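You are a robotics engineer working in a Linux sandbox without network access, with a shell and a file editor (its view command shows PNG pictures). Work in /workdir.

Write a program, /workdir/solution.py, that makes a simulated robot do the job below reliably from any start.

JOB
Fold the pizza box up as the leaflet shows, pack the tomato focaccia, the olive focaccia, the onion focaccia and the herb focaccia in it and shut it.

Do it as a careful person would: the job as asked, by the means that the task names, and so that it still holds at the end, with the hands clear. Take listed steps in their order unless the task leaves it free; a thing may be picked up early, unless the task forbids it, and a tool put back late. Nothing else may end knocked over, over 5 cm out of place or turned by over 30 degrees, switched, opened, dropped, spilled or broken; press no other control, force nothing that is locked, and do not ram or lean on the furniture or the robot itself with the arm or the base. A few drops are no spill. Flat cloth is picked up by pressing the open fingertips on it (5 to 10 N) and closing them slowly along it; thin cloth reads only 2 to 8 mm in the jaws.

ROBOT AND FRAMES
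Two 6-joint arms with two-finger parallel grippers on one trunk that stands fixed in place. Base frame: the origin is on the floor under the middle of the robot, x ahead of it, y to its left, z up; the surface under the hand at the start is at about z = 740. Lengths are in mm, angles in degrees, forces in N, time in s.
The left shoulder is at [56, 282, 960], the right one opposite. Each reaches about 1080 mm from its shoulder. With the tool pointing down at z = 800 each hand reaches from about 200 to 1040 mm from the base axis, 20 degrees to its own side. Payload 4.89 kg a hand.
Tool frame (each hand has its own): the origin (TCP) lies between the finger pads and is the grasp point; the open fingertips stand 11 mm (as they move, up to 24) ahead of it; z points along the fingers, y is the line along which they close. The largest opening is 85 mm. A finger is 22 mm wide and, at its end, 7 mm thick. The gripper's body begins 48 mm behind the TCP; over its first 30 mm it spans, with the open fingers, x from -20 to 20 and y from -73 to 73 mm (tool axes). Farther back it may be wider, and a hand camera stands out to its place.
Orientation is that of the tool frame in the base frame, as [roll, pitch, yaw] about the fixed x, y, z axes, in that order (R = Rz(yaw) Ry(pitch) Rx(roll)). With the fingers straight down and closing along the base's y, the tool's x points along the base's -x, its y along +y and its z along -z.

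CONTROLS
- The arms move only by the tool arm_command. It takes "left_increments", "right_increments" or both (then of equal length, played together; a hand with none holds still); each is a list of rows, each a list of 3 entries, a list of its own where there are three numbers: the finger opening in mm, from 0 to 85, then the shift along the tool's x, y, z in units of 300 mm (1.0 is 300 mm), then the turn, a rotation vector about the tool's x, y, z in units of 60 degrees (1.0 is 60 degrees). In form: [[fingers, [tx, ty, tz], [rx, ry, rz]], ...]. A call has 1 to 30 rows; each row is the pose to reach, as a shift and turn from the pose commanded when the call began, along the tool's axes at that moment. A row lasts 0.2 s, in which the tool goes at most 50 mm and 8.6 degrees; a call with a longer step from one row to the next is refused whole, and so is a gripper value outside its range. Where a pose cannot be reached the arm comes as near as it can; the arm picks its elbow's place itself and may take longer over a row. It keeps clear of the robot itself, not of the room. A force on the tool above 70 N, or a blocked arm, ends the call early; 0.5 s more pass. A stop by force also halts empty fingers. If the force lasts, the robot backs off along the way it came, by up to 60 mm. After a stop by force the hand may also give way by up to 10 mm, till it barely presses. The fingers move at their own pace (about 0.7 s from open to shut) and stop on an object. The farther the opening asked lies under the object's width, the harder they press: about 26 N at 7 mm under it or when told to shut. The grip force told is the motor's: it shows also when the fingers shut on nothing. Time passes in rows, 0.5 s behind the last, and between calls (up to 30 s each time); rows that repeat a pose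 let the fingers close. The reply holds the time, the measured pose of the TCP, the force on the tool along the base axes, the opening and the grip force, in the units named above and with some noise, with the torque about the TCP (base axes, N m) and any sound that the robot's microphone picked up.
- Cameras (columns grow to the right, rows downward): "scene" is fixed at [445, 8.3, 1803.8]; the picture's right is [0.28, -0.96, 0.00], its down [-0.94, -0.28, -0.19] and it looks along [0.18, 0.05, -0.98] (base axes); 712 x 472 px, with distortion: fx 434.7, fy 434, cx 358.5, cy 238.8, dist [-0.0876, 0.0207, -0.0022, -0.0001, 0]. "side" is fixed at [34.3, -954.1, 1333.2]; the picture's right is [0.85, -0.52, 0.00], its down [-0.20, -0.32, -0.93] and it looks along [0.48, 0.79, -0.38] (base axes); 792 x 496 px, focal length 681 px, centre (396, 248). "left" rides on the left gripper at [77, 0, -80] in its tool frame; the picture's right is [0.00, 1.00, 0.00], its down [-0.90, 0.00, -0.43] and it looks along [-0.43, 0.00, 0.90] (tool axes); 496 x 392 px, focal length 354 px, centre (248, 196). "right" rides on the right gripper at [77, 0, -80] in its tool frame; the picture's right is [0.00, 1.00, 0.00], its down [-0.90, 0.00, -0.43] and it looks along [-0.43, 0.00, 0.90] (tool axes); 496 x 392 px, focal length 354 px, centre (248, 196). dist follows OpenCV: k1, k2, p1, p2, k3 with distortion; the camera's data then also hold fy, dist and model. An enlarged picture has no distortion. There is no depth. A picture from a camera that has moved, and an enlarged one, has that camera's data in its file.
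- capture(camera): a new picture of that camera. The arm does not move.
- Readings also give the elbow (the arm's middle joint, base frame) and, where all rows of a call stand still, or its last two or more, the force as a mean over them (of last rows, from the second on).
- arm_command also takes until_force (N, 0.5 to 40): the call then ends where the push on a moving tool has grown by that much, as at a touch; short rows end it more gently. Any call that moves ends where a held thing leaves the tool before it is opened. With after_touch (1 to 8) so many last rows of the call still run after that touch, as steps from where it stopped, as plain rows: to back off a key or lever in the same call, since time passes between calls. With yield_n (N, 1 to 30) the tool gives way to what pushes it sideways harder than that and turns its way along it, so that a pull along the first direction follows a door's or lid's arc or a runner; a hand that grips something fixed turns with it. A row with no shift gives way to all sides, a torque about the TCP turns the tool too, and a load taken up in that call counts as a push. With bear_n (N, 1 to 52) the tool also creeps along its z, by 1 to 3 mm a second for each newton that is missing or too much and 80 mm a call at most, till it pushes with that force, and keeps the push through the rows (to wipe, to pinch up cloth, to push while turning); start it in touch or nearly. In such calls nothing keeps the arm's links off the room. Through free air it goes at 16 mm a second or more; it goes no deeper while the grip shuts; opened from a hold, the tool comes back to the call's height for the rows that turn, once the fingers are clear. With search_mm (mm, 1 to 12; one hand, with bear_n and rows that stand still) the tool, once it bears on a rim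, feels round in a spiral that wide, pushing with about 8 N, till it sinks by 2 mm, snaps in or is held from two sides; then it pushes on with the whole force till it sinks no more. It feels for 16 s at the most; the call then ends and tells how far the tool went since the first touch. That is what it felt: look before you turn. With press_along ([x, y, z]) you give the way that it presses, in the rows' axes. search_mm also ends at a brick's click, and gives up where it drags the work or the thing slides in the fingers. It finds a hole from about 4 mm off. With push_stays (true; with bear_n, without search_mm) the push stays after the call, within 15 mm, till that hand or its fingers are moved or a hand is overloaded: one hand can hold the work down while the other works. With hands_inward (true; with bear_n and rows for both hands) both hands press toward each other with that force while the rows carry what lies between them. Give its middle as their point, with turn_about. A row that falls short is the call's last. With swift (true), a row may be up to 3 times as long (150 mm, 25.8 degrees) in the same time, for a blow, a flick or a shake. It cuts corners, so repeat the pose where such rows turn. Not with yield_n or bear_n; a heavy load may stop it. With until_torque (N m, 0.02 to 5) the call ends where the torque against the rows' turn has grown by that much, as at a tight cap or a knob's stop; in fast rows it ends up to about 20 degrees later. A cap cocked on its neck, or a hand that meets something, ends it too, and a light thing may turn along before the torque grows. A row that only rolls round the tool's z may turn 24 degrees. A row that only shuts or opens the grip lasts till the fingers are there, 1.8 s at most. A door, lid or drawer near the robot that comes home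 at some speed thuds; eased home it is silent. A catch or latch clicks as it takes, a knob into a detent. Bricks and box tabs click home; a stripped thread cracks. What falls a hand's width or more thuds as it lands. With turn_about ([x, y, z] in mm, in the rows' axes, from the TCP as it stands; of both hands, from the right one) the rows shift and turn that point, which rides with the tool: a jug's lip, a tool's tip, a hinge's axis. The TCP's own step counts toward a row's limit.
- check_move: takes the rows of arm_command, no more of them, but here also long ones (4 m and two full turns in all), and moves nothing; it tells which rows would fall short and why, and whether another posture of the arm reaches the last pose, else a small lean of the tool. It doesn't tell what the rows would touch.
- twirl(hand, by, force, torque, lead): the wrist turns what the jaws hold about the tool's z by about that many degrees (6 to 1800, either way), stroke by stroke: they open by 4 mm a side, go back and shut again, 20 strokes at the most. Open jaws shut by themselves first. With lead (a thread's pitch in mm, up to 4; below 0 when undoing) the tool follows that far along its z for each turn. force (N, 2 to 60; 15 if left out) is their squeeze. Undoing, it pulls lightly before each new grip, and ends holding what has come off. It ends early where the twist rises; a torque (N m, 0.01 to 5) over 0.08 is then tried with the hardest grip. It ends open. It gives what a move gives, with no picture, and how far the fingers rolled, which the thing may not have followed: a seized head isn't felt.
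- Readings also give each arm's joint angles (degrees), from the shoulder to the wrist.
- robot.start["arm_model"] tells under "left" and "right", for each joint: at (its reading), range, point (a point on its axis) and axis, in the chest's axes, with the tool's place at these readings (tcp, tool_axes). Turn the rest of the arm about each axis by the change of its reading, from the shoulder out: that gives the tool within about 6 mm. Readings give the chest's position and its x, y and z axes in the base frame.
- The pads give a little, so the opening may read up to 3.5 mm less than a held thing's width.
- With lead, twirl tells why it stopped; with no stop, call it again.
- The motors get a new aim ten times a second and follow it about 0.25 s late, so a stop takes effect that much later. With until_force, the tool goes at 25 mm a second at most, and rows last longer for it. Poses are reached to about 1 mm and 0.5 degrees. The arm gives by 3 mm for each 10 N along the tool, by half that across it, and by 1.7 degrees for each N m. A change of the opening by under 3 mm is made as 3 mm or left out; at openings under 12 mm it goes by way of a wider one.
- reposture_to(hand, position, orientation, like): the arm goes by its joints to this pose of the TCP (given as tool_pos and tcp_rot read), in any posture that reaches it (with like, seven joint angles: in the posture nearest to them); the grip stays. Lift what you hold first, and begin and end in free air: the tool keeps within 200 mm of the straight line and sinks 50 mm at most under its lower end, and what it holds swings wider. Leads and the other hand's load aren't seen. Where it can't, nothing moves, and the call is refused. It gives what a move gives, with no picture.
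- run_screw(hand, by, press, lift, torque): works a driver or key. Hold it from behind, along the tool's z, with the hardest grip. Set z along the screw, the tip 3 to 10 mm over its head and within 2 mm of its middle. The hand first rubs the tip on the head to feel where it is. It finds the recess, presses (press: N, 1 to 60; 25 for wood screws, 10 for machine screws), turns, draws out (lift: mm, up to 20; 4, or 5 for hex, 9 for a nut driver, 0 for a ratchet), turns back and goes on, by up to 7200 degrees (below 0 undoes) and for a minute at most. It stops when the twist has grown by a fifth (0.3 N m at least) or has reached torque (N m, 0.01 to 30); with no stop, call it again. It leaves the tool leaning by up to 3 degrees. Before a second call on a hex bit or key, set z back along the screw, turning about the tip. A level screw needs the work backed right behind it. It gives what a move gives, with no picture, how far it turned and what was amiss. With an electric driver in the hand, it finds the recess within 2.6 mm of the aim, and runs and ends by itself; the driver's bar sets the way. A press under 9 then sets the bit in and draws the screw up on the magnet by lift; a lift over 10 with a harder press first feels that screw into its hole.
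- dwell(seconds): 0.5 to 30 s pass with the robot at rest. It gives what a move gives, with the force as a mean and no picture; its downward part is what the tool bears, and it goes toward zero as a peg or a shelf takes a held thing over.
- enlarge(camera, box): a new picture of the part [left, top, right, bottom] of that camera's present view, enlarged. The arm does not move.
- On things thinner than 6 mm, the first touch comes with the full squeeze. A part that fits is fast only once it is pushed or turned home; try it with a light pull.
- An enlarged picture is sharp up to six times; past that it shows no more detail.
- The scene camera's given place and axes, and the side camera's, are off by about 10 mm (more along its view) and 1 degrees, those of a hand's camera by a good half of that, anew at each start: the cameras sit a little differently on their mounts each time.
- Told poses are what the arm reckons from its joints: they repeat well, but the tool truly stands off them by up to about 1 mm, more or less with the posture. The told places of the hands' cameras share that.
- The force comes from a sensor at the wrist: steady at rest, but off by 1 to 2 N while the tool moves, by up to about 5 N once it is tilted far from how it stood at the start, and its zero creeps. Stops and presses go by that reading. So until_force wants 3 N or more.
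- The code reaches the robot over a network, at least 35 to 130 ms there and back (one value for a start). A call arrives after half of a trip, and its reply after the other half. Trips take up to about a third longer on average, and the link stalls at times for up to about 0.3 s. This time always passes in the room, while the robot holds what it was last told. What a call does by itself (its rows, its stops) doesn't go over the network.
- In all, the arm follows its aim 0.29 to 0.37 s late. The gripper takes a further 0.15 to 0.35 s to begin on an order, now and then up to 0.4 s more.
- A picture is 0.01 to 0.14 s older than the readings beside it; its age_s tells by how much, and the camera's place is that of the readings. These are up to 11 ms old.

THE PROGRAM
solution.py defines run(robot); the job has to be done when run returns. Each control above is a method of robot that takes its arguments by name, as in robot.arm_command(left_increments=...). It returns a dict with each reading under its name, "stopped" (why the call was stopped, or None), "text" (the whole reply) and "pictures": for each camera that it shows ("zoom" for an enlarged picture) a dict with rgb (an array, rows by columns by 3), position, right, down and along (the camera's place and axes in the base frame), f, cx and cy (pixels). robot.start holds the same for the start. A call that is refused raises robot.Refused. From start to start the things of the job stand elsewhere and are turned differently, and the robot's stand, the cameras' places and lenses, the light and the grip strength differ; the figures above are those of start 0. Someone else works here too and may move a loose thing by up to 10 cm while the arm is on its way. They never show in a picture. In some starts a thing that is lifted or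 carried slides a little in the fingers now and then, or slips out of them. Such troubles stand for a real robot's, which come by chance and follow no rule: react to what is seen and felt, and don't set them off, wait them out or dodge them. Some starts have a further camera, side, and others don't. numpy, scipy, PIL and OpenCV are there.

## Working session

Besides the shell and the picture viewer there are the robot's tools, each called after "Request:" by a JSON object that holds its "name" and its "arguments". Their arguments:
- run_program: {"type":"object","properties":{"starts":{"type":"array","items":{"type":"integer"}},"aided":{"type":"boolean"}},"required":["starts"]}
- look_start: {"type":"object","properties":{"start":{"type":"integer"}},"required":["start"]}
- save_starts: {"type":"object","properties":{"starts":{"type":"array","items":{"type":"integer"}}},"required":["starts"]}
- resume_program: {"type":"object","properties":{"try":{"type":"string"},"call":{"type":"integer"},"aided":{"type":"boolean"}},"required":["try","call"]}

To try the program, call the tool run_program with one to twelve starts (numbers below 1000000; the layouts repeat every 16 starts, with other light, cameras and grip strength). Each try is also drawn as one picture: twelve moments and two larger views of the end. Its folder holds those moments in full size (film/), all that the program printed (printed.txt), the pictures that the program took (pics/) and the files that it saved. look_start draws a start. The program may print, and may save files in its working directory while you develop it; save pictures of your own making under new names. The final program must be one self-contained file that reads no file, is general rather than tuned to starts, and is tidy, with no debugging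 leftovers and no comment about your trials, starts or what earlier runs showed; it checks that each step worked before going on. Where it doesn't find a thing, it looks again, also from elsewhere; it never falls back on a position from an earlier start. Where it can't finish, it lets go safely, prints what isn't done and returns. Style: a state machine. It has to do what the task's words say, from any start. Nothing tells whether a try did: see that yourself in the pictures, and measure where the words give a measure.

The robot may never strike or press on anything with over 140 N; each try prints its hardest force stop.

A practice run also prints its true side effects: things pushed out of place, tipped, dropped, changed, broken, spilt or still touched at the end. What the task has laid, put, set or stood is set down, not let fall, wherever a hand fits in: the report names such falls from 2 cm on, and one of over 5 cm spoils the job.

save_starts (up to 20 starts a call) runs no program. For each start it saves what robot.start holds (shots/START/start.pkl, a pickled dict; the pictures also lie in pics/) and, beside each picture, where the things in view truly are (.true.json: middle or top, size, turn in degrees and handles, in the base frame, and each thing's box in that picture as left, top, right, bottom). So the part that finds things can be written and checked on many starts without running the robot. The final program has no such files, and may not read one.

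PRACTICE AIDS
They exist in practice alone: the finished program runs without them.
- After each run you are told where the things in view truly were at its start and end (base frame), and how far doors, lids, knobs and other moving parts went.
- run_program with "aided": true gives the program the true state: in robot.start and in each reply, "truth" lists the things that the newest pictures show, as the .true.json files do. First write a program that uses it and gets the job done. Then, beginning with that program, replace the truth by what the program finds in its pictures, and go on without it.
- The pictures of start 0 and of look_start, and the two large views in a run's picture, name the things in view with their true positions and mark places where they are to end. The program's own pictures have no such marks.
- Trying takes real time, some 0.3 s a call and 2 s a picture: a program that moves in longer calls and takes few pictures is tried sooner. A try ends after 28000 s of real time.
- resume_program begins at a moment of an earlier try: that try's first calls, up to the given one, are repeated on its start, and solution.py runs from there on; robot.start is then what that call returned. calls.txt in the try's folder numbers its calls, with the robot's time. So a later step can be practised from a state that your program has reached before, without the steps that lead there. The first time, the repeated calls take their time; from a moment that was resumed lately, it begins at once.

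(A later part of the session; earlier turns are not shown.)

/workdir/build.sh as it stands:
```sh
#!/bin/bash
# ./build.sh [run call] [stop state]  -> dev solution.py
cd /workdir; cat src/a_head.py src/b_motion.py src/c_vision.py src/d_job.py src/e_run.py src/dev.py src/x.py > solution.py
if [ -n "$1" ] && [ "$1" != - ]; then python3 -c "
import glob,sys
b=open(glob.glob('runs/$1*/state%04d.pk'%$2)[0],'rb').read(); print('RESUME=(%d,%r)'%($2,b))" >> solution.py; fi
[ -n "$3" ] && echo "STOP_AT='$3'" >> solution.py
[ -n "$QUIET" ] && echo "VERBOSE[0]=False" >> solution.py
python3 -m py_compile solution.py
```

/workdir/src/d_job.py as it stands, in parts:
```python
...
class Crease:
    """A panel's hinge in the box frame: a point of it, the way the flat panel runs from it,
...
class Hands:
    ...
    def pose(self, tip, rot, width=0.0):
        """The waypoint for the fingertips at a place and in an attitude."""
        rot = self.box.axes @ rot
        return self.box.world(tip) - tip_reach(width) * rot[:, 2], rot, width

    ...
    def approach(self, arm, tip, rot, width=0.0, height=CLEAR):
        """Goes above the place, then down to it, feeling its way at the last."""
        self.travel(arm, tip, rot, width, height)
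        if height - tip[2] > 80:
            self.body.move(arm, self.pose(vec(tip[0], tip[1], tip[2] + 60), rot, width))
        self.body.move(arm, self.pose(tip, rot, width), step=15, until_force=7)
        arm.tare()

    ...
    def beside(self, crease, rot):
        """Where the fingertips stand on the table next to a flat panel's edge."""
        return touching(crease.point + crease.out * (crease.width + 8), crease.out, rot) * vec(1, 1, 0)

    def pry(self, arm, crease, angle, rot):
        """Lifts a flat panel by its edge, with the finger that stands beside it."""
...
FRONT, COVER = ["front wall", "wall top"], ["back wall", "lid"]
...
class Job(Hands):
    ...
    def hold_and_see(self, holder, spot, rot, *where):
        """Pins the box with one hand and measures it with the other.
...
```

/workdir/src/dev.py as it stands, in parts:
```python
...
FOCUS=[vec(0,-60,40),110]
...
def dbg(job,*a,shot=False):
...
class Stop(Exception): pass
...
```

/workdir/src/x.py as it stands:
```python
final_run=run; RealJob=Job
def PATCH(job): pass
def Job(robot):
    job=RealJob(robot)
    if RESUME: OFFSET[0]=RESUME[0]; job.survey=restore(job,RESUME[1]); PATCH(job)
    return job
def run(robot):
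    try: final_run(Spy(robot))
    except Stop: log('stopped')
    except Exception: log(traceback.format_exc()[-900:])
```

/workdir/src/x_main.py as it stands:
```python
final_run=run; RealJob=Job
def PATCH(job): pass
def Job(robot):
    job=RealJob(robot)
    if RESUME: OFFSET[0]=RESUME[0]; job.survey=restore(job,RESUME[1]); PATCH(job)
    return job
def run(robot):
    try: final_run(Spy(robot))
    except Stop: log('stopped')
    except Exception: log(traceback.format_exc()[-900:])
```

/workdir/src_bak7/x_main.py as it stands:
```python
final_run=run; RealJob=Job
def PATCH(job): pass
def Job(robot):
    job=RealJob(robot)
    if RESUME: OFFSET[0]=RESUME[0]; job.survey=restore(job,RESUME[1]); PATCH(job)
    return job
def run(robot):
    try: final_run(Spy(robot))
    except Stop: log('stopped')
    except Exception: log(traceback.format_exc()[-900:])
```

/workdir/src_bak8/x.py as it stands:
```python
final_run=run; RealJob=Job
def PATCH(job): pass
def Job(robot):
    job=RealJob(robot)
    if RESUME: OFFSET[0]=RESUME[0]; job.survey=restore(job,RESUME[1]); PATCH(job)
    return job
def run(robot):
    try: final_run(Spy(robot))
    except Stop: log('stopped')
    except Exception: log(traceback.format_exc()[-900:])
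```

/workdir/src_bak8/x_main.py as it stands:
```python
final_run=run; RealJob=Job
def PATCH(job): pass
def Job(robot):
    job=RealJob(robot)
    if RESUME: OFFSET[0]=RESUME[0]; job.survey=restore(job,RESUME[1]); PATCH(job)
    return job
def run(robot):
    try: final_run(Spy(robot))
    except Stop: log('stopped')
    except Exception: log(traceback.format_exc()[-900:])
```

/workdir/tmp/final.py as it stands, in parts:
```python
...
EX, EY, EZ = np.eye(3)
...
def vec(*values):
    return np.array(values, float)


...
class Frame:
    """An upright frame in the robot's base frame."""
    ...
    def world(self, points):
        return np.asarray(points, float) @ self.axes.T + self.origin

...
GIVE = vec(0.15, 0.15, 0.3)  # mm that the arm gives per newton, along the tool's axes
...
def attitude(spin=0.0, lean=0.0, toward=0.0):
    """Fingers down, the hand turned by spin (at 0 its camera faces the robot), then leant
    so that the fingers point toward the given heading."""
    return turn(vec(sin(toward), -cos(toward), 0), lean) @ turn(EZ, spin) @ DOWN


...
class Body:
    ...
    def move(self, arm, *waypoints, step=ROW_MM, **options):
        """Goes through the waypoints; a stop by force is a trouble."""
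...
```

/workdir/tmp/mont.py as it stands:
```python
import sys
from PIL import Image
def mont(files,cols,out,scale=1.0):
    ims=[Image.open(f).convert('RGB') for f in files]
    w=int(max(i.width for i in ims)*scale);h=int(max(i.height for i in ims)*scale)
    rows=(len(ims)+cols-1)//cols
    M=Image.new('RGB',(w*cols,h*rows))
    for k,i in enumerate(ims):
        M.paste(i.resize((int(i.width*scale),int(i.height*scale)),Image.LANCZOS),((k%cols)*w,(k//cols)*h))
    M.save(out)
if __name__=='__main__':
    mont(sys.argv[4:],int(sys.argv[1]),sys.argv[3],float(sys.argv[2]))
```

```bash
cd /workdir; cat src/c_vision.py; cat tmp/lift.py; cat mkfinal.py
```

```text
# ---------------------------------------------------------------------------- the box's shape

TABLE, CARD = 740.0, 3.0
WALL = 51.0                 # the height of the folded walls
NEAR, FAR = -1, 1


class Panel:
    """A convex panel of the blank: its outline when flat, and the crease that it turns about."""

    def __init__(self, parent, hinge, out, outline):
        self.parent, self.hinge, self.axis = parent, vec(*hinge, CARD / 2), np.cross(out, EZ)
        self.corners = np.array([(x, y, z) for z in (0, CARD) for x, y in outline], float)


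def blank_panels():
    def across(*half):
        return list(half) + [(-x, y) for x, y in half[::-1]]

    panels = {
        "base": Panel(None, (0, 0), EX, across((91.5, -96.5), (91.5, 96.5))),
        "back wall": Panel("base", (0, 96.5), EY, across((92.5, 96.5), (92.5, 144.5))),
        "lid": Panel("back wall", (0, 144.5), EY, across((88.5, 144.5), (88.5, 327.5))),
        "flap": Panel("lid", (0, 327.5), EY, across((83, 327.5), (71, 368))),
        "front wall": Panel("base", (0, -96.5), -EY, across((92.5, -96.5), (92.5, -144.5))),
        "wall top": Panel("front wall", (0, -144.5), -EY, across((92.5, -144.5), (89, -151.4))),
        "inner wall": Panel("wall top", (0, -151.4), -EY, across((89, -151.4), (86, -198.5))),
    }
    for s in (NEAR, FAR):
        def mirrored(*outline):
            return [(s * x, y) for x, y in outline]

        panels["side", s] = Panel("base", (91.5 * s, 0), s * EX, mirrored(
            (91.5, -93.2), (140, -93.2), (140, 93.2), (91.5, 93.2)))
        panels["back ear", s] = Panel(("side", s), (0, 93.2), EY, mirrored(
            (95, 93.2), (138, 93.2), (138, 129), (128, 150), (95, 150)))
        panels["front ear", s] = Panel(("side", s), (0, -93.2), -EY, mirrored(
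            (95, -93.2), (138, -93.2), (138, -134), (128, -154), (95, -154)))
        panels["wing", s] = Panel("lid", (87 * s, 0), s * EX, mirrored(
            (87, 150.5), (98, 155), (109, 165), (119.5, 180), (127, 196), (127, 306), (87, 322.5)))
        panels["tab", s] = Panel("inner wall", (0, -198.5), -EY, mirrored(
            (34, -198.5), (67, -198.5), (67, -201.5), (34, -201.5)))
    return panels


PANELS = blank_panels()


def folded(angles):
    """The corners of every panel in the box frame, with the creases at these angles."""
    poses = {None: (np.eye(3), np.zeros(3))}
    for name, panel in PANELS.items():
        rot, shift = poses[panel.parent]
        step = cv2.Rodrigues(panel.axis * np.radians(angles.get(name, 0.0)))[0]
        poses[name] = rot @ step, rot @ (panel.hinge - step @ panel.hinge) + shift
    return [panel.corners @ poses[name][0].T + poses[name][1] for name, panel in PANELS.items()]


# ---------------------------------------------------------------------------- pictures

def ramp(values, zero, one):
    return np.clip((values - zero) / (one - zero), 0, 1)


def lookup(image, pixels, outside=0.0):
    """The image's values at an array of (column, row) places."""
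    rows_columns = np.moveaxis(pixels[..., ::-1], -1, 0) - 0.5
    return ndimage.map_coordinates(image.astype(np.float32), rows_columns, order=1, cval=outside)


def smoothed(picture):
    return cv2.GaussianBlur(picture["rgb"].astype(np.float32), (0, 0), 1.0) + 2


def stone_colour(pictures):
    """The colour that a camera gives the table's neutral stone, the bluest thing in its pictures."""
    pixels = np.vstack([smoothed(picture).reshape(-1, 3) for picture in pictures])
    pixels = pixels[pixels.max(1) < 252]
    stone = pixels[pixels[:, 2] > np.percentile(pixels[:, 2], 91)]
    return np.median(stone / stone[:, 1:2], 0) * np.median(stone[:, 1])


class View:
    """A picture with its camera. Its colours are told against that of the stone."""

    def __init__(self, picture, mount=None, white=None):
        self.picture = picture
        self.mount = np.zeros(6) if mount is None else mount
        self.axes = np.array([picture["right"], picture["down"], picture["along"]], float)
        self.focal = vec(picture["f"], picture.get("fy", picture["f"]))
        self.centre = vec(picture["cx"], picture["cy"])
        rgb = smoothed(picture) / (stone_colour([picture]) if white is None else white)
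        self.size = vec(*rgb.shape[1::-1])
        self.light = rgb[..., 1]
        self.red, self.yellow = np.log(rgb[..., 0] / rgb[..., 1]), np.log(rgb[..., 1] / rgb[..., 2])
        warm, ochre = rgb[..., 0] - rgb[..., 2], rgb[..., 1] - rgb[..., 2]
        self.card = ramp(warm, 0.05, 0.12) * ramp(self.yellow - self.red, -0.02, 0.03) * ramp(ochre, 0.24, 0.2)
        self.dark = (cv2.GaussianBlur(self.light, (0, 0), 2.5) < 0.36) & (cv2.GaussianBlur(warm, (0, 0), 2.5) < 0.07)
        self.bread = (ochre > 0.16) & (self.yellow > 0.28) & (self.red > 0.03) & (self.yellow - self.red > 0.04)
        self.board = (self.red > 0.16) & (self.yellow - self.red < 0.04) & (self.light < 0.5)

    def camera(self, mount=None):
        """The camera's place and axes, given how it sits on its mount (mm and degrees)."""
        mount = self.mount if mount is None else mount
        twist = cv2.Rodrigues(np.radians(mount[3:]))[0]
        return self.picture["position"] + mount[:3] @ self.axes, twist.T @ self.axes

    def project(self, points, mount=None):
        place, axes = self.camera(mount)
        local = (points - place) @ axes.T
        x, y = np.moveaxis(local[..., :2] / np.maximum(local[..., 2:], 20), -1, 0)
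        if self.picture.get("dist") is not None:
            k1, k2, p1, p2, k3 = self.picture["dist"]
            r2 = np.minimum(x * x + y * y, 2.0)
            gain = 1 + r2 * (k1 + r2 * (k2 + r2 * k3))
            x, y = (x * gain + 2 * p1 * x * y + p2 * (r2 + 2 * x * x),
                    y * gain + 2 * p2 * x * y + p1 * (r2 + 2 * y * y))
        return np.stack([x, y], -1) * self.focal + self.centre

    def on_plane(self, pixels, height):
        """Where the rays of an undistorted picture meet a level plane."""
        place, axes = self.camera()
        flat = (pixels - self.centre) / self.focal
        rays = np.concatenate([flat, np.ones_like(flat[..., :1])], -1) @ axes
        return place + rays * (height - place[2]) / rays[..., 2:]

    def sees(self, pixels, margin=0.0):
        return np.all((pixels > margin) & (pixels < self.size - margin), -1)


def hull_edges(pixels):
    """The edges of the points' convex hull: the indices of their ends, and their outward normals."""
    first = cv2.convexHull(pixels.astype(np.float32), returnPoints=False).ravel()
    second = np.roll(first, -1)
    run = pixels[second] - pixels[first]
    normals = run[:, ::-1] * vec(1, -1) / np.maximum(np.linalg.norm(run, axis=1, keepdims=True), 1e-9)
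    return first, second, normals


def outside_by(points, pixels):
    """How far the points lie outside the convex hull of the pixels."""
    first, _, normals = hull_edges(pixels)
    return (points @ normals.T - np.sum(pixels[first] * normals, 1)).max(-1)


class Outline:
    """Points of the box's expected outline in a view, each with the card's edge found near it."""

    def __init__(self, view, box, angles, reach):
        self.view = view
        shapes = [view.project(box.world(corners)) for corners in folded(angles)]
        rows, offset = [], 0
        for pixels in shapes:
            for i, j, normal in zip(*hull_edges(pixels)):
                count = min(int(norm(pixels[j] - pixels[i]) / 4), 200)
                rows += [(offset + i, offset + j, (k + 0.5) / count, *normal) for k in range(count)]
            offset += len(pixels)
        rows = np.array(rows)
        self.ends, self.share, self.normals = rows[:, :2].astype(int), rows[:, 2:3], rows[:, 3:]
        at = self.pixels(box, angles)
        beyond = at[:, None] + vec(1, 3, 6)[:, None] * self.normals[:, None]
        free = np.all([outside_by(beyond, pixels).min(1) > 0 for pixels in shapes], 0)
        hidden = lookup(view.dark, at[:, None] + vec(-5, 0, 5)[:, None] * self.normals[:, None]).max(1) > 0.5
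        self.keep(free & view.sees(at, 6) & ~hidden)
        at = self.pixels(box, angles)
        self.expected = len(at)

        steps = np.arange(-reach - 4, reach + 4.1, 0.5)
        across = at[:, None] + steps[:, None] * self.normals[:, None]
        kernel = np.r_[np.ones(8), 0, -np.ones(8)] / 8
        drop = ndimage.correlate1d(lookup(view.card, across, 0.5), kernel, axis=1)[:, 8:-8]
        best = (drop - 0.004 * np.abs(steps[8:-8])).argmax(1)
        self.found = at + steps[8:-8][best, None] * self.normals
        hidden = lookup(view.dark, self.found + 4 * self.normals, 1.0) > 0.5
        clear = (drop[np.arange(len(at)), best] > 0.55) & ~hidden
        self.found = self.found[clear]
        self.keep(clear)

    def keep(self, chosen):
        self.ends, self.share, self.normals = self.ends[chosen], self.share[chosen], self.normals[chosen]

    def pixels(self, box, angles, mount=None):
        corners = box.world(np.vstack(folded(angles)))
        points = corners[self.ends[:, 0]] * (1 - self.share) + corners[self.ends[:, 1]] * self.share
        return self.view.project(points, mount)

    def misses(self, box, angles, mount=None):
        return np.sum((self.pixels(box, angles, mount) - self.found) * self.normals, 1)


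def shifted(box, change):
    return Frame(box.origin + vec(*change[:2], 0), box.yaw + change[2])


def fit_box(views, box, angles, loose=(), reaches=(16, 8, 4, 3)):
    """Fits the box's place and the loose creases to its outline.
    Also tells how many points of the outline were found where they belong, and their share."""
    angles = dict(angles)
    for reach in reaches:
        outlines = [Outline(view, box, angles, reach) for view in views]

        def changed(change):
            return shifted(box, change), {**angles, **{n: angles[n] + d for n, d in zip(loose, change[3:])}}

        def misses(change):
            leash = change * np.r_[0.1, 0.1, 0.3, [0.15] * len(loose)]
            return np.concatenate([outline.misses(*changed(change)) for outline in outlines] + [leash])

        fit = least_squares(misses, np.zeros(3 + len(loose)), loss="cauchy", f_scale=reach / 4, max_nfev=12)
        box, angles = changed(fit.x)
    good = int(np.sum(np.abs(fit.fun[:-len(fit.x)]) < 2))
    return box, angles, good, good / max(1, sum(outline.expected for outline in outlines))


def fit_mounts(views, box):
    """Finds how the hands' cameras sit from views of the flat blank, given per hand.
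    Also tells the blank's place and the least share of its outline that agrees in a view."""
    mounts = {side: np.zeros(6) for side in views}
    for reach in (24, 12, 6, 3):
        outlines = [(k, Outline(view, box, {}, reach)) for k, side in enumerate(views) for view in views[side]]

        def misses(values):
            place, seats = shifted(box, values), values[3:].reshape(-1, 6)
            leash = (seats * np.repeat([0.5, 4.0], 3)).ravel()
            return np.concatenate([outline.misses(place, {}, seats[k]) for k, outline in outlines] + [leash])

        start = np.r_[np.zeros(3), np.concatenate(list(mounts.values()))]
        values = least_squares(misses, start, loss="soft_l1", f_scale=reach / 4, max_nfev=15).x
        box, mounts = shifted(box, values), dict(zip(views, values[3:].reshape(-1, 6)))
        for side in views:
            for view in views[side]:
                view.mount = mounts[side]
    return mounts, box, min(np.sum(np.abs(o.misses(box, {})) < 2) / max(1, o.expected) for _, o in outlines)


def grid(*axes):
    return np.stack(np.meshgrid(*axes, indexing="ij"), -1).reshape(-1, len(axes))


def search_box(view, around, angles, span, swing):
    """Searches a view for the box, within span and swing of a frame.
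    Tells the best frame, its score from 0 to 1, and the score of the given frame."""
    bodies = folded(angles)
    inner = np.vstack([0.75 * corners + 0.25 * corners.mean(0) for corners in bodies])[::2]
    floor = grid(np.arange(-180, 181, 20.0), np.arange(-240, 421, 20.0))
    gap = np.min([outside_by(floor, corners[:, :2]) for corners in bodies], 0)
    inner = np.vstack([inner, np.pad(floor[gap < -4][::3], ((0, 0), (0, 1)))])
    outer = np.pad(floor[(gap > 10) & (gap < 40)], ((0, 0), (0, 1)))
    card = cv2.GaussianBlur(view.card, (0, 0), 2)

    def scores(frame, shifts):
        means = [lookup(card, view.project(frame.world(points) + shifts[:, None])).mean(1) for points in (inner, outer)]
        return means[0] - means[1]

    best = -1.0, around
    for far, step, wide, tick in ((span, 20.0, swing, 5.0), (16, 4.0, 4.5, 1.5)):
        shifts, middle = grid(*[np.arange(-far, far + 1, step)] * 2, [0.0]), best[1]
        for yaw in np.arange(-wide, wide + 0.1, tick):
            row = scores(shifted(middle, (0, 0, yaw)), shifts)
            if row.max() > best[0]:
                best = float(row.max()), shifted(middle, (*shifts[row.argmax(), :2], yaw))
    return best[1], best[0], float(scores(around, np.zeros((1, 3)))[0])


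def guess_angles(view, box, angles, names):
    """The angles with those of the named creases chosen so that the box covers the card in view best."""
    weight = np.where(view.dark, 0, view.card - 0.5)
    before = np.array([angles.get(name, 0.0) for name in names])

    def score(values):
        cover = np.zeros(weight.shape, np.uint8)
        for corners in folded({**angles, **dict(zip(names, values))}):
            cv2.fillConvexPoly(cover, cv2.convexHull(view.project(box.world(corners)).astype(np.int32)), 1)
        return weight[cover > 0].sum() - np.abs(values - before).sum()

    best = max(grid(*[np.arange(0, 121, 4.0 * len(names))] * len(names)), key=score)
    return {**angles, **dict(zip(names, best))}


def find_edge(view, box):
    """The x of the table's near edge in front of the box, where speckled stone meets the floor."""
    grain = cv2.blur(np.abs(view.light - cv2.GaussianBlur(view.light, (0, 0), 2)), (5, 5))
    stone = (np.abs(view.red) < 0.08) & (np.abs(view.yellow) < 0.1) & ~view.dark & (grain > 0.012)
    table = stone - 1.0 * (view.red > 0.2)
    xs, ys = box.origin[0] + np.arange(-420, -20, 2.5), np.arange(-480, 480, 4.0)
    best = 0.0, None
    for slope in np.arange(-0.04, 0.041, 0.008):
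        points = grid(xs, ys, [TABLE])
        points += np.outer(points[:, 1], slope * EX) + box.origin[1] * EY
        level = lookup(table, view.project(points)).reshape(len(xs), -1).mean(1)
        rise = np.convolve(level, np.r_[np.ones(8), -np.ones(8)] / 8, "valid")
        if rise.max() > max(best[0], 0.5):
            best = rise.max(), float(xs[rise.argmax() + 8] - 1.25)
    return best[1]


def blobs_on_table(view, mask, height, edge):
    """The patches of a picture's mask over the table, each as points at that height."""
    xs, ys = np.arange(edge + 15, edge + 650, 3.0), np.arange(-750, 750, 3.0)
    points = grid(xs, ys, [height]).reshape(len(xs), len(ys), 3)
    patches = ndimage.binary_closing(lookup(mask, view.project(points)) > 0.5, iterations=2)
    labels, count = ndimage.label(ndimage.binary_opening(patches, iterations=2))
    return [points[labels == k] for k in range(1, count + 1)]


# ---------------------------------------------------------------------------- the focaccia

KINDS = ("tomato", "olive", "onion", "herb")
CRUST = 20.0                # the height of a piece's top
BOARD = 10.0


class Piece(Frame):
    """Where a piece lies, with its length along X."""

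    def __init__(self, origin, yaw, exact=False):
        super().__init__(origin, yaw)
        self.exact = exact


def topping(red, yellow, light):
    """The kind of topping that has this colour, if any."""
    if red < -0.1:
        return "herb"
    if red > 0.25 and yellow < 0.0:
        return "onion"
    if red > 0.55:
        return "tomato"
    return "olive" if light < 0.36 and red < 0.25 and yellow < 0.3 else None


def find_pieces(view, foot):
    """The pieces in a hand's view by their kinds, if they lie at that height. The toppings tell
    a piece's place roughly; its outline does so exactly, where all of it shows."""
    bread = ndimage.binary_opening(view.bread)
    whole = ndimage.binary_fill_holes(ndimage.binary_closing(bread, iterations=2))
    patches = ndimage.label(whole)[0]
    spots, count = ndimage.label(ndimage.binary_erosion(whole & ~bread))
    toppings = {}
    for k in range(1, count + 1):
        spot = spots == k
        kind = topping(*(np.median(image[spot]) for image in (view.red, view.yellow, view.light)))
        if kind and spot.sum() > 5:
            place = view.on_plane(np.argwhere(spot).mean(0)[::-1] + 0.5, foot + CRUST)
            toppings.setdefault(kind, []).append((*place[:2], patches[spot][0]))
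    pieces = {}
    for kind, marks in toppings.items():
        marks = np.array(marks)
        marks = marks[np.linalg.norm(marks[:, :2] - np.median(marks[:, :2], 0), axis=1) < 45]
        if len(marks) >= 3:
            pixels = np.argwhere(patches == np.bincount(marks[:, 2].astype(int)).argmax())[:, ::-1] + 0.5
            middle, size, yaw = cv2.minAreaRect(view.on_plane(pixels, foot + CRUST)[:, :2].astype(np.float32))
            if view.sees(pixels, 2).all() and 61 < max(size) < 78 and 40 < min(size) < 56:
                pieces[kind] = Piece((*middle, foot), yaw + 90 * (size[1] > size[0]), True)
            else:
                middle = marks[:, :2].mean(0)
                pieces[kind] = Piece((*middle, foot), heading(np.linalg.svd(marks[:, :2] - middle)[2][0]), False)
    return pieces


def lying_pieces(view, box):
    """The pieces in a hand's view, each on what it lies on: the board, the box's rim,
    or else the table or the box's floor."""
    def off_middle(piece):
        return np.abs(box.local(piece.origin)[:2]).max()

    ring = grid(np.linspace(-46, 46, 9), np.linspace(-36, 36, 7), [0.0])
    ring = ring[np.max(np.abs(ring[:, :2]) / vec(46, 36), 1) > 0.99]
    pieces = find_pieces(view, TABLE + CARD / 2)
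    doubtful = {kind for kind in KINDS if kind not in pieces or not pieces[kind].exact}
    for kind, piece in find_pieces(view, TABLE + BOARD).items():
        if off_middle(piece) > 100 and lookup(view.board, view.project(piece.world(ring))).mean() > 0.2:
            pieces[kind] = piece
    for kind, piece in find_pieces(view, TABLE + WALL).items():
        if kind in doubtful and piece.exact and 72 < off_middle(piece) < 112:
            pieces[kind] = piece
    return pieces


def slide_in_fingers(view, piece):
    """How far a held piece lies along its length from where it should, told by the edge between
    its pale cut face and its crust. None if no such edge shows."""
    xs = np.arange(-54, -12, 0.5)
    strip = piece.world(grid(xs, np.linspace(-19, 19, 20), [CRUST]))
    crust = np.percentile(lookup(view.yellow, view.project(strip)).reshape(len(xs), -1), 80, axis=1)
    rise = np.convolve(np.minimum(crust, 0.55), np.r_[np.ones(6), -np.ones(6)] / 6, "valid")
    return float(xs[rise.argmax() + 6]) + 34.0 if rise.max() > 0.1 else None
import glob,re,sys
for f in sorted(sum([glob.glob(f'runs/{p}*/log.txt') for p in sys.argv[1:]],[])):
    A={}; st=None; o=[]
    for l in open(f):
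        l=re.sub(r'array|[\[\](),]',' ',l)
        if l.startswith('=='): st=l.split()[1]
        p=l.split('|')
        if len(p)>1:
            for k,v in re.findall(r'(\w+)=(-?\d+)',p[1]): A[k]=v
        if st=='fold_front' and l.startswith(' #'):
            w=p[0].split(); tag=w[1]; ang='/'.join(A.get(k,'0') for k in('FW','WT','IW'))
            h=p[2].split() if len(p)>2 and 'F' in p[2] else None
            if tag.startswith('see'):
                m=dict(re.findall(r'(\w+)=(-?\d+)',p[0])); i=w.index('moved')
                o.append(f"see[{ang} m{m['FW']}/{m['WT']} mv{w[i+2]} e{w[w.index('err')+2]}]")
            elif tag in('pried','lifted'): o.append(f"{tag[:4]}[{ang} y{float(h[2]):.0f} F{float(h[-2]):.0f},{float(h[-1]):.0f}]")
            elif tag=='astride': o.append(f"astr[{ang}]")
    print(f.split('/')[1][9:],o[0].split(' e')[1][:-1],*o[1:])
"""Builds the final solution.py from src/, without the dbg lines."""
import ast, re, sys
parts = [open(f'src/{n}.py').read().strip('\n') for n in ('a_head', 'b_motion', 'c_vision', 'd_job', 'e_run')]
text = '\n\n\n'.join(parts) + '\n'
text = '\n'.join(l for l in text.split('\n') if not re.match(r'\s*dbg\w*\(', l))
old = """            held = self.lever(arm, crease, angle, force)
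            if held:
"""
assert old in text
text = text.replace(old, "            if self.lever(arm, crease, angle, force):\n")
assert 'dbg' not in text
tree = ast.parse(text)
# unused names
defs = {n.name for n in ast.walk(tree) if isinstance(n, (ast.FunctionDef, ast.ClassDef))}
used = {n.id for n in ast.walk(tree) if isinstance(n, ast.Name) and isinstance(n.ctx, ast.Load)} | {n.attr for n in ast.walk(tree) if isinstance(n, ast.Attribute) and isinstance(n.ctx, ast.Load)}
print('unused defs', defs - used - {'run', '__init__'})
print('unused attrs', {n.attr for n in ast.walk(tree) if isinstance(n, ast.Attribute) and isinstance(n.ctx, ast.Store)} - used)
print('unused names', {n.id for n in ast.walk(tree) if isinstance(n, ast.Name) and isinstance(n.ctx, ast.Store)} - used - {'_'})
for f in ast.walk(tree):
    if isinstance(f, ast.FunctionDef):
        st = {n.id for n in ast.walk(f) if isinstance(n, ast.Name) and isinstance(n.ctx, ast.Store)} | {a.arg for a in f.args.args}
        ld = {n.id for n in ast.walk(f) if isinstance(n, ast.Name) and isinstance(n.ctx, ast.Load)}
        if st - ld - {'_', 'self'}: print('unused in', f.name, st - ld - {'_', 'self'})
print('longest line', max(map(len, text.split('\n'))), 'lines', text.count('\n'))
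open(sys.argv[1] if len(sys.argv) > 1 else 'solution.py', 'w').write(text)
```

```bash
cd /workdir; python3 tmp/lift.py 062 074; ls runs/074_start3225/state* runs/074_start3295/state* runs/074_start3365/state* | tr '\n' ' '; grep -n "fold_front" runs/074_start{3225,3295,3365,3202,3243}/log.txt | head -40
```

```text
1600 -1. prie[12/18/14 y-191 F-8,3] lift[44/56/8 y-134 F-6,4] see[22/30/1 m22/32 mv0.9 e-2.1] astr[90/96/37]
1617 0.8 prie[12/20/14 y-192 F-8,2] lift[46/55/8 y-134 F-5,4] see[23/30/1 m23/31 mv0.7 e-0.5] astr[90/58/77]
1635 -0.1 prie[12/18/14 y-191 F-7,2] lift[47/50/8 y-134 F-5,5] see[24/26/2 m23/29 mv1.6 e-0.5] astr[88/28/94]
1652 -0.1 prie[9/23/15 y-191 F-7,2] lift[-0/18/18 y-133 F-0,-1] see[-0/18/18 m-4/41 mv7.1 e-2.] astr[88/34/69] see[38/15/31 m37/15 mv2.8 e-0.3] astr[90/25/96]
1669 0.5 prie[10/22/14 y-192 F-7,2] lift[52/47/7 y-134 F-5,4] see[26/25/1 m26/27 mv-0.2 e0.3] astr[92/34/99]
1686 -0.1 prie[11/21/14 y-192 F-8,3] lift[47/52/8 y-134 F-6,5] see[24/28/1 m25/28 mv0.7 e-0.4] astr[89/55/82]
1703 -0.9 prie[11/20/15 y-192 F-8,2] lift[47/51/8 y-134 F-5,4] see[24/27/1 m24/29 mv1.3 e-0.6] astr[90/54/83]
1722 -0.5 prie[11/23/15 y-192 F-8,2] lift[48/54/8 y-134 F-6,4] see[24/29/1 m24/30 mv0.5 e-0.] astr[92/62/72]
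1741 0.1 prie[9/24/15 y-190 F-8,2] lift[45/54/8 y-134 F-6,4] see[22/29/1 m23/30 mv0.9 e-1.1] astr[90/92/42]
1752 0.4 prie[11/21/14 y-193 F-8,2] lift[51/49/7 y-134 F-6,4] see[26/25/1 m25/28 mv0. e-0.5] astr[91/36/96]
3202 -0.5 prie[10/24/15 y-191 F-7,1] lift[-0/19/19 y-134 F-0,-0] see[-0/19/19 m-2/40 mv5.7 e-0.8] astr[93/35/60]
3225 -0.8 prie[10/23/15 y-190 F-8,3] lift[0/20/15 y-133 F-0,-0] see[0/20/15 m-3/37 mv6.7 e-2.2] astr[0/20/15]
3243 -0.3 prie[10/23/14 y-191 F-7,1] lift[-0/20/17 y-133 F-0,-1] see[-0/20/17 m-0/36 mv7.2 e-0.1] astr[90/39/96]
3260 0.1 prie[12/20/14 y-193 F-9,2] lift[48/51/8 y-135 F-5,4] see[24/27/1 m24/30 mv0.3 e-0.6] astr[89/50/88]
3278 -1.2 prie[10/23/15 y-190 F-8,0] lift[44/57/8 y-135 F-6,3] see[22/31/1 m22/32 mv1. e-1.2] astr[91/96/36]
3295 1.4 prie[10/23/15 y-193 F-7,2] lift[-0/22/12 y-133 F-1,-0] see[-0/22/12 m-3/37 mv7.1 e0.5] astr[-0/22/14]
3296 -0.5 prie[12/18/14 y-192 F-8,3] lift[45/57/8 y-134 F-5,3] see[22/31/1 m23/31 mv1.1 e-0.5] astr[90/97/36]
3315 0.2 prie[10/22/14 y-192 F-7,1] lift[46/57/8 y-134 F-6,4] see[23/31/1 m22/33 mv0.1 e-0.7] astr[90/69/67]
3334 -1.5 prie[11/20/15 y-190 F-8,2] lift[42/57/8 y-135 F-6,4] see[21/30/1 m22/30 mv1.4 e-2.1] astr[90/96/38]
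3351 0. prie[10/23/14 y-191 F-8,2] lift[48/50/8 y-135 F-6,5] see[24/26/1 m23/29 mv0.8 e-0.2] astr[89/52/88]
3365 0.1 prie[11/20/14 y-193 F-6,1] lift[-0/20/16 y-133 F-0,-0] see[-0/20/16 m-3/38 mv7. e-1.] astr[-0/20/16]
3386 0. prie[10/22/14 y-192 F-7,2] lift[51/49/8 y-134 F-5,3] see[26/25/1 m26/27 mv0. e-1.] astr[88/51/88]
runs/074_start3225/state0000.pk runs/074_start3225/state0003.pk runs/074_start3225/state0018.pk runs/074_start3225/state0028.pk runs/074_start3225/state0041.pk runs/074_start3225/state0046.pk runs/074_start3225/state0061.pk runs/074_start3225/state0077.pk runs/074_start3225/state0081.pk runs/074_start3225/state0090.pk runs/074_start3225/state0099.pk runs/074_start3225/state0103.pk runs/074_start3225/state0117.pk runs/074_start3225/state0126.pk runs/074_start3225/state0130.pk runs/074_start3225/state0142.pk runs/074_start3225/state0159.pk runs/074_start3225/state0180.pk runs/074_start3225/state0205.pk runs/074_start3225/state0230.pk runs/074_start3225/state0255.pk runs/074_start3225/state0280.pk runs/074_start3225/state0305.pk runs/074_start3225/state0330.pk runs/074_start3225/state0355.pk runs/074_start3225/state0380.pk runs/074_start3295/state0000.pk runs/074_start3295/state0003.pk runs/074_start3295/state0018.pk runs/074_start3295/state0028.pk runs/074_start3295/state0041.pk runs/074_start3295/state0046.pk runs/074_start3295/state0063.pk runs/074_start3295/state0079.pk runs/074_start3295/state0083.pk runs/074_start3295/state0091.pk runs/074_start3295/state0100.pk runs/074_start3295/state0110.pk runs/074_start3295/state0120.pk runs/074_start3295/state0131.pk runs/074_start3295/state0135.pk runs/074_start3295/state0149.pk runs/074_start3295/state0158.pk runs/074_start3295/state0162.pk runs/074_start3295/state0173.pk runs/074_start3295/state0190.pk runs/074_start3295/state0211.pk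 runs/074_start3295/state0236.pk runs/074_start3295/state0261.pk runs/074_start3295/state0286.pk runs/074_start3295/state0311.pk runs/074_start3295/state0336.pk runs/074_start3295/state0361.pk runs/074_start3295/state0386.pk runs/074_start3295/state0411.pk runs/074_start3365/state0000.pk runs/074_start3365/state0003.pk runs/074_start3365/state0018.pk runs/074_start3365/state0028.pk runs/074_start3365/state0041.pk runs/074_start3365/state0046.pk runs/074_start3365/state0062.pk runs/074_start3365/state0078.pk runs/074_start3365/state0082.pk runs/074_start3365/state0090.pk runs/074_start3365/state0099.pk runs/074_start3365/state0108.pk runs/074_start3365/state0112.pk runs/074_start3365/state0126.pk runs/074_start3365/state0135.pk runs/074_start3365/state0139.pk runs/074_start3365/state0150.pk runs/074_start3365/state0167.pk runs/074_start3365/state0188.pk runs/074_start3365/state0213.pk runs/074_start3365/state0238.pk runs/074_start3365/state0263.pk runs/074_start3365/state0288.pk runs/074_start3365/state0313.pk runs/074_start3365/state0338.pk runs/074_start3365/state0363.pk runs/074_start3365/state0388.pk runs/074_start3225/log.txt:33:== fold_front_ears @103 t=210
runs/074_start3225/log.txt:36:== fold_front_ears @117 t=250
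runs/074_start3225/log.txt:39:== fold_front_ears @126 t=276
runs/074_start3225/log.txt:41:== fold_front @130 t=282
runs/074_start3225/log.txt:45:== fold_front @142 t=306
runs/074_start3295/log.txt:41:== fold_front_ears @135 t=302
runs/074_start3295/log.txt:44:== fold_front_ears @149 t=342
runs/074_start3295/log.txt:47:== fold_front_ears @158 t=370
runs/074_start3295/log.txt:49:== fold_front @162 t=375
runs/074_start3295/log.txt:53:== fold_front @173 t=399
runs/074_start3365/log.txt:35:== fold_front_ears @112 t=236
runs/074_start3365/log.txt:38:== fold_front_ears @126 t=276
runs/074_start3365/log.txt:41:== fold_front_ears @135 t=303
runs/074_start3365/log.txt:43:== fold_front @139 t=308
runs/074_start3365/log.txt:47:== fold_front @150 t=332
runs/074_start3202/log.txt:37:== fold_front_ears @114 t=234
runs/074_start3202/log.txt:40:== fold_front_ears @128 t=275
runs/074_start3202/log.txt:43:== fold_front_ears @138 t=304
runs/074_start3202/log.txt:45:== fold_front @142 t=310
runs/074_start3202/log.txt:49:== fold_front @154 t=337
runs/074_start3243/log.txt:47:== fold_front_ears @140 t=298
runs/074_start3243/log.txt:50:== fold_front_ears @154 t=338
runs/074_start3243/log.txt:53:== fold_front_ears @163 t=364
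runs/074_start3243/log.txt:55:== fold_front @167 t=370
runs/074_start3243/log.txt:59:== fold_front @179 t=395
```

```bash
cd /workdir; sed -n 39,52p runs/074_start3225/log.txt | cut -c1-220; sed -n 128,145p runs/074_start3225/calls.txt | cut -c1-200; ls runs/074_start3225/pics | tail -3; ls runs/074_start3295/pics | tail -3;  ls runs/074_start3365/pics | tail -3
cp src/x_main.py src/x.py; cat >> src/x.py <<'EOF'
def PATCH(job):
    def go():
        job.hold_and_see(job.left, (0, 30), attitude(0, 35, -90), -138, FRONT)
        arm, rot, whole = job.right, attitude(90), Crease((0, -96.5, 1.5), -EY, 102)
        job.approach(arm, job.beside(whole, rot) + 8 * EZ, rot, height=75)
        job.pry(arm, whole, 27, rot)
        FOCUS[0]=vec(0,-150,40); FOCUS[1]=70
        for y,z in [(-184,43),(-176, 42), (-176,33),(-176,24),(-176, 14), (-167, 30), (-157, 42), (-146, 50), (-133, 55)]:
            job.body.move(arm, job.pose(vec(0, y, z), rot), step=6)
            dbg(job,'at',y,z,shot=True)
        raise Stop()
    job.survey=go
EOF
./build.sh 074_start3225 130
```

```text
== fold_front_ears @126 t=276
 #130 see12 203 0.99 moved [ 1.3 -0.4] -0.3 err [-0.1 -1.7] -0.3 nS=76(76) fS=78(77) nF=118(83) fF=87(83) | fF=83
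== fold_front @130 t=282
 #133 see13 231 0.97 moved [-0.2  0.8] -0.1 err [-0.3 -0.8] -0.4 FW=3(0) WT=-7(-0) | 
 #139 pried True | FW=10 WT=23 IW=15 | R [   1.5 -190.3   45.7] F [-0.3 -7.8  2.8]
 #140 lifted | FW=0 WT=20 | R [   0.9 -133.2   55.1] F [-0.2 -0.2 -0.1]
== fold_front @142 t=306
 #146 see14 212 0.94 moved [2.3 6.7] 0.6 err [-0.8 -2.2] 0.2 FW=-3(0) WT=37(20) | 
 #151 rolled |  | R [ -0.2 -80.5  42.4] F [-1.4 -1.3 -0.3]
 #152 astride |  | R [  0.1 -80.4  22. ] F [-0.7 -0.6 -0.3]
 #154 pinch 29.2 3.5 | nS=63 | R [-26.7 -86.2  26. ] F [21.1 -4.7 25.2]
 #155 pinch 17.7 2.2 |  | R [-27.4 -91.9  23.6] F [19.  -3.8 21.3]
 #156 pinch 18.0 20.9 | nF=79 | R [-28.1 -94.9  23. ] F [16.7 -4.8 20.5]
== check_front @159 t=340
128 281.0 s arm_command
129 281.9 s arm_command
130 282.0 s capture
131 283.3 s arm_command
132 284.1 s arm_command
133 284.2 s capture
134 286.5 s arm_command
135 289.9 s arm_command
136 291.7 s arm_command
137 292.6 s arm_command
138 293.6 s arm_command
139 296.1 s arm_command
140 300.8 s arm_command
141 304.3 s dwell
142 306.2 s arm_command
143 307.3 s arm_command
144 308.4 s arm_command
145 309.2 s arm_command
445_right.png
448_right.json
448_right.png
479_right.png
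482_right.json
482_right.png
454_right.png
457_right.json
457_right.png
```

Request:
{"name": "resume_program", "arguments": {"try": "074_start3225", "call": 130, "aided": true}}

```text
start 3225: the program ran to its end; ended at 310 s after 38 calls; force stops 0; side effects: pizza carton is still touched; pizza carton inner is still touched; picture: runs/075_start3225/film.png
truly, at the start (base frame, mm): pizza box middle [741.0, 265.0, 741.0], turned -7.0 degrees; tomato focaccia middle [837.0, -354.0, 760.0], turned 35.0 degrees; pizza box inside top [741.0, 266.0, 743.0], turned -7.0 degrees; olive focaccia middle [788.0, -290.0, 760.0], turned 29.0 degrees; onion focaccia middle [752.0, -218.0, 760.0], turned 35.0 degrees; herb focaccia middle [704.0, -154.0, 760.0], turned 29.0 degrees; pizza box left front ear middle [611.0, 157.0, 741.0], turned to -0.0 degrees (shut 90.0, open 0.0); pizza box left side middle [626.0, 278.0, 741.0], turned to 0.0 degrees (shut 90.0, open 0.0); focaccia board middle [770.0, -254.0, 745.0], turned 32.0 degrees; pizza box front wall middle [726.0, 145.0, 741.0], turned to -0.0 degrees (shut 90.0, open 0.0); pizza box wall top middle [723.0, 117.0, 741.0], turned to -0.0 degrees (shut 90.0, open 0.0); pizza box inner wall middle [720.0, 91.0, 741.0], turned to 0.0 degrees (shut 90.0, open 0.0); pizza box left back ear middle [640.0, 398.0, 741.0], turned to 0.0 degrees (shut 90.0, open 0.0); pizza box right front ear middle [841.0, 129.0, 741.0], turned to -0.0 degrees (shut 90.0, open 0.0); pizza box back wall middle [755.0, 384.0, 741.0], turned to -0.0 degrees (shut 90.0, open 0.0)
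truly, at the end (base frame, mm): pizza box middle [648.0, 175.0, 741.0], turned -1.0 degrees; tomato focaccia middle [837.0, -354.0, 760.0], turned 35.0 degrees; pizza box inside top [648.0, 177.0, 743.0], turned -1.0 degrees; olive focaccia middle [788.0, -290.0, 760.0], turned 29.0 degrees; onion focaccia middle [752.0, -218.0, 760.0], turned 35.0 degrees; herb focaccia middle [704.0, -154.0, 760.0], turned 29.0 degrees; pizza box inner wall middle [644.0, 52.0, 804.0], turned to 7.8 degrees (shut 90.0, open 0.0); pizza box wall top middle [644.0, 45.0, 778.0], turned to 55.7 degrees (shut 90.0, open 0.0); pizza box front wall middle [645.0, 61.0, 758.0], turned to 44.1 degrees (shut 90.0, open 0.0); pizza box back wall middle [651.0, 296.0, 741.0], turned to 0.0 degrees (shut 90.0, open 0.0); pizza box right back ear middle [721.0, 268.0, 771.0], turned to 86.9 degrees (shut 90.0, open 0.0); pizza box left back ear middle [579.0, 272.0, 771.0], turned to 87.0 degrees (shut 90.0, open 0.0); pizza box left front ear middle [576.0, 80.0, 772.0], turned to 83.0 degrees (shut 90.0, open 0.0); pizza box right front ear middle [714.0, 77.0, 772.0], turned to 83.4 degrees (shut 90.0, open 0.0); pizza box right side middle [745.0, 173.0, 765.0], turned to 76.8 degrees (shut 90.0, open 0.0); pizza box left side middle [550.0, 178.0, 765.0], turned to 76.0 degrees (shut 90.0, open 0.0)
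truly, parts that move: pizza box left front ear turns from 90 (shut) to 0 (open) degrees: -0 at the start, -7.1 to 140.5 on the way, 83 at the end; pizza box left side turns from 90 (shut) to 0 (open) degrees: 0 at the start, -0.1 to 137.9 on the way, 76 at the end; pizza box front wall turns from 90 (shut) to 0 (open) degrees: -0 at the start, -0 to 44.1 on the way, 44.1 at the end; pizza box wall top turns from 90 (shut) to 0 (open) degrees: -0 at the start, -0 to 55.7 on the way, 55.7 at the end; pizza box inner wall turns from 90 (shut) to 0 (open) degrees: 0 at the start, 0 to 14.6 on the way, 7.8 at the end; pizza box left back ear turns from 90 (shut) to 0 (open) degrees: 0 at the start, -7.1 to 147.1 on the way, 87 at the end; pizza box right front ear turns from 90 (shut) to 0 (open) degrees: -0 at the start, -8.9 to 141.2 on the way, 83.4 at the end; pizza box back wall turns from 90 (shut) to 0 (open) degrees: -0 at the start, -0 to -0 on the way, 0 at the end
```

```bash
cd /workdir; cat runs/075_start3225/log.txt | cut -c1-200; python3 tmp/mont.py 3 0.55 tmp/m.png runs/075_start3225/shot*.png; grep -i "way" runs/074_start3225/*.txt | head -3 | cut -c1-300
```

```text
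== go @130 t=282
 #3 see0 235 0.98 moved [0.  0.5] -0.1 err [-0.1 -1.2] -0.4 FW=5(0) WT=-10(-0) | fB=87 nB=87 fS=77 nS=76 fF=83 nF=83
 #9 pried True | FW=11 WT=22 IW=14 | R [   1.2 -189.7   45.7] F [ 2.2 -6.8  1.5]
 #11 at -184 43 | FW=4 WT=34 | R [   1.3 -186.5   44.1] F [ 0.7 -7.5  3.3]
 #15 at -176 42 | FW=0 WT=50 | R [   1.1 -179.4   45.5] F [-1.1 -8.1  7.5]
 #18 at -176 33 | WT=52 IW=11 | R [   0.7 -177.6   33.7] F [ 0.2 -3.8  2.4]
 #21 at -176 24 | FW=2 | R [   0.9 -177.    24.7] F [-0.  -3.6  2. ]
 #24 at -176 14 |  | R [  -0.1 -177.5   14.7] F [-0.7 -2.5  1.6]
 #27 at -167 30 | FW=14 IW=9 | R [  -0.5 -167.6   29.4] F [-0.4 -1.9 -1.5]
 #30 at -157 42 | FW=23 | R [   0.1 -157.2   42.2] F [-0.1 -2.  -0.8]
 #33 at -146 50 | FW=33 WT=50 IW=8 | R [   0.1 -146.9   50.4] F [ 0.3 -4.5  1.2]
 #36 at -133 55 | FW=44 WT=56 | R [   0.1 -134.1   57.3] F [ 0.2 -5.2  3.2]
stopped
```

View /workdir/tmp/m.png

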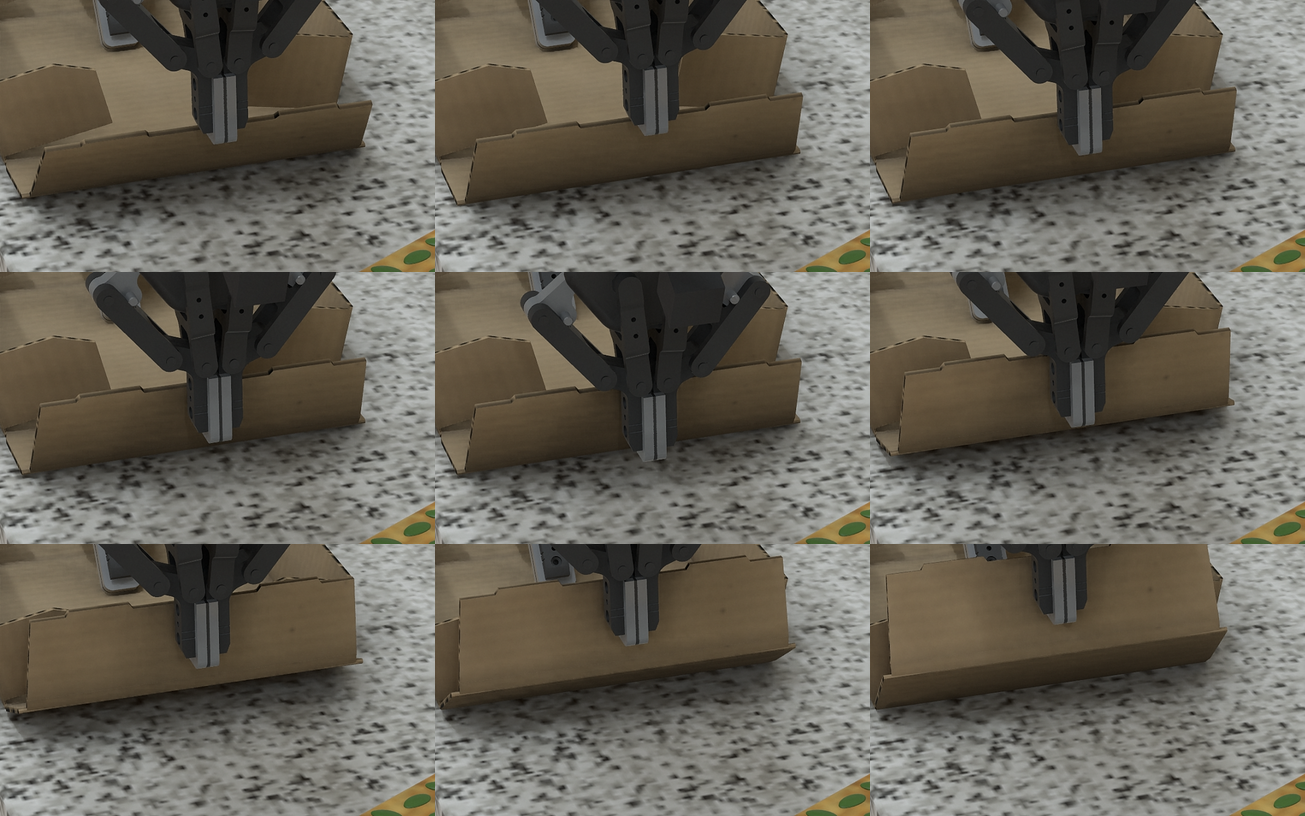

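```bash
cd /workdir; grep -h "pried" runs/074_start{3225,3295,3365,3202,3243}/log.txt runs/062_start1652/log.txt | grep "WT=" | cut -c1-120; grep -h "== fold_front @" runs/062_start1652/log.txt
cp src/x_main.py src/x.py; cat >> src/x.py <<'EOF'
def PATCH(job):
    def go():
        arm, rot = job.right, attitude(90)
        job.box=Frame(job.box.world((-0.2,0.8,0)),job.box.yaw-0.1)
        arm.aim_pos=arm.pos - arm.rot @ (GIVE * (arm.rot.T @ arm.force))
        FOCUS[0]=vec(0,-150,40); FOCUS[1]=70
        for ws in [[(-176, 42),(-176,36)], [(-176,26)],[(-176, 14)], [(-167, 30), (-157, 42), (-146, 50), (-133, 55)]]:
            job.body.move(arm, *[job.pose(vec(0, y, z), rot) for y,z in ws], step=6)
            dbg(job,'at',ws[-1],shot=True)
        raise Stop()
    job.survey=go
EOF
./build.sh 074_start3225 130
```

```text
 #139 pried True | FW=10 WT=23 IW=15 | R [   1.5 -190.3   45.7] F [-0.3 -7.8  2.8]
 #170 pried True | IW=15 WT=23 FW=10 | R [   1.2 -192.6   46.2] F [ 0.9 -7.   1.8]
 #147 pried True | IW=14 FW=11 WT=20 | R [   0.9 -193.    45.9] F [ 1.1 -6.1  0.7]
 #151 pried True | FW=10 WT=24 IW=15 | R [   0.8 -191.    46.4] F [ 2.3 -6.8  1.2]
 #176 pried True | IW=14 WT=23 FW=10 | R [   1.4 -190.9   45.8] F [ 1.9 -7.1  1.3]
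 #134 pried True | FW=9 WT=23 IW=15 | R [   0.3 -190.9   45.9] F [ 1.8 -7.2  1.9]
== fold_front @125 t=267
== fold_front @137 t=291
== fold_front @161 t=336
```

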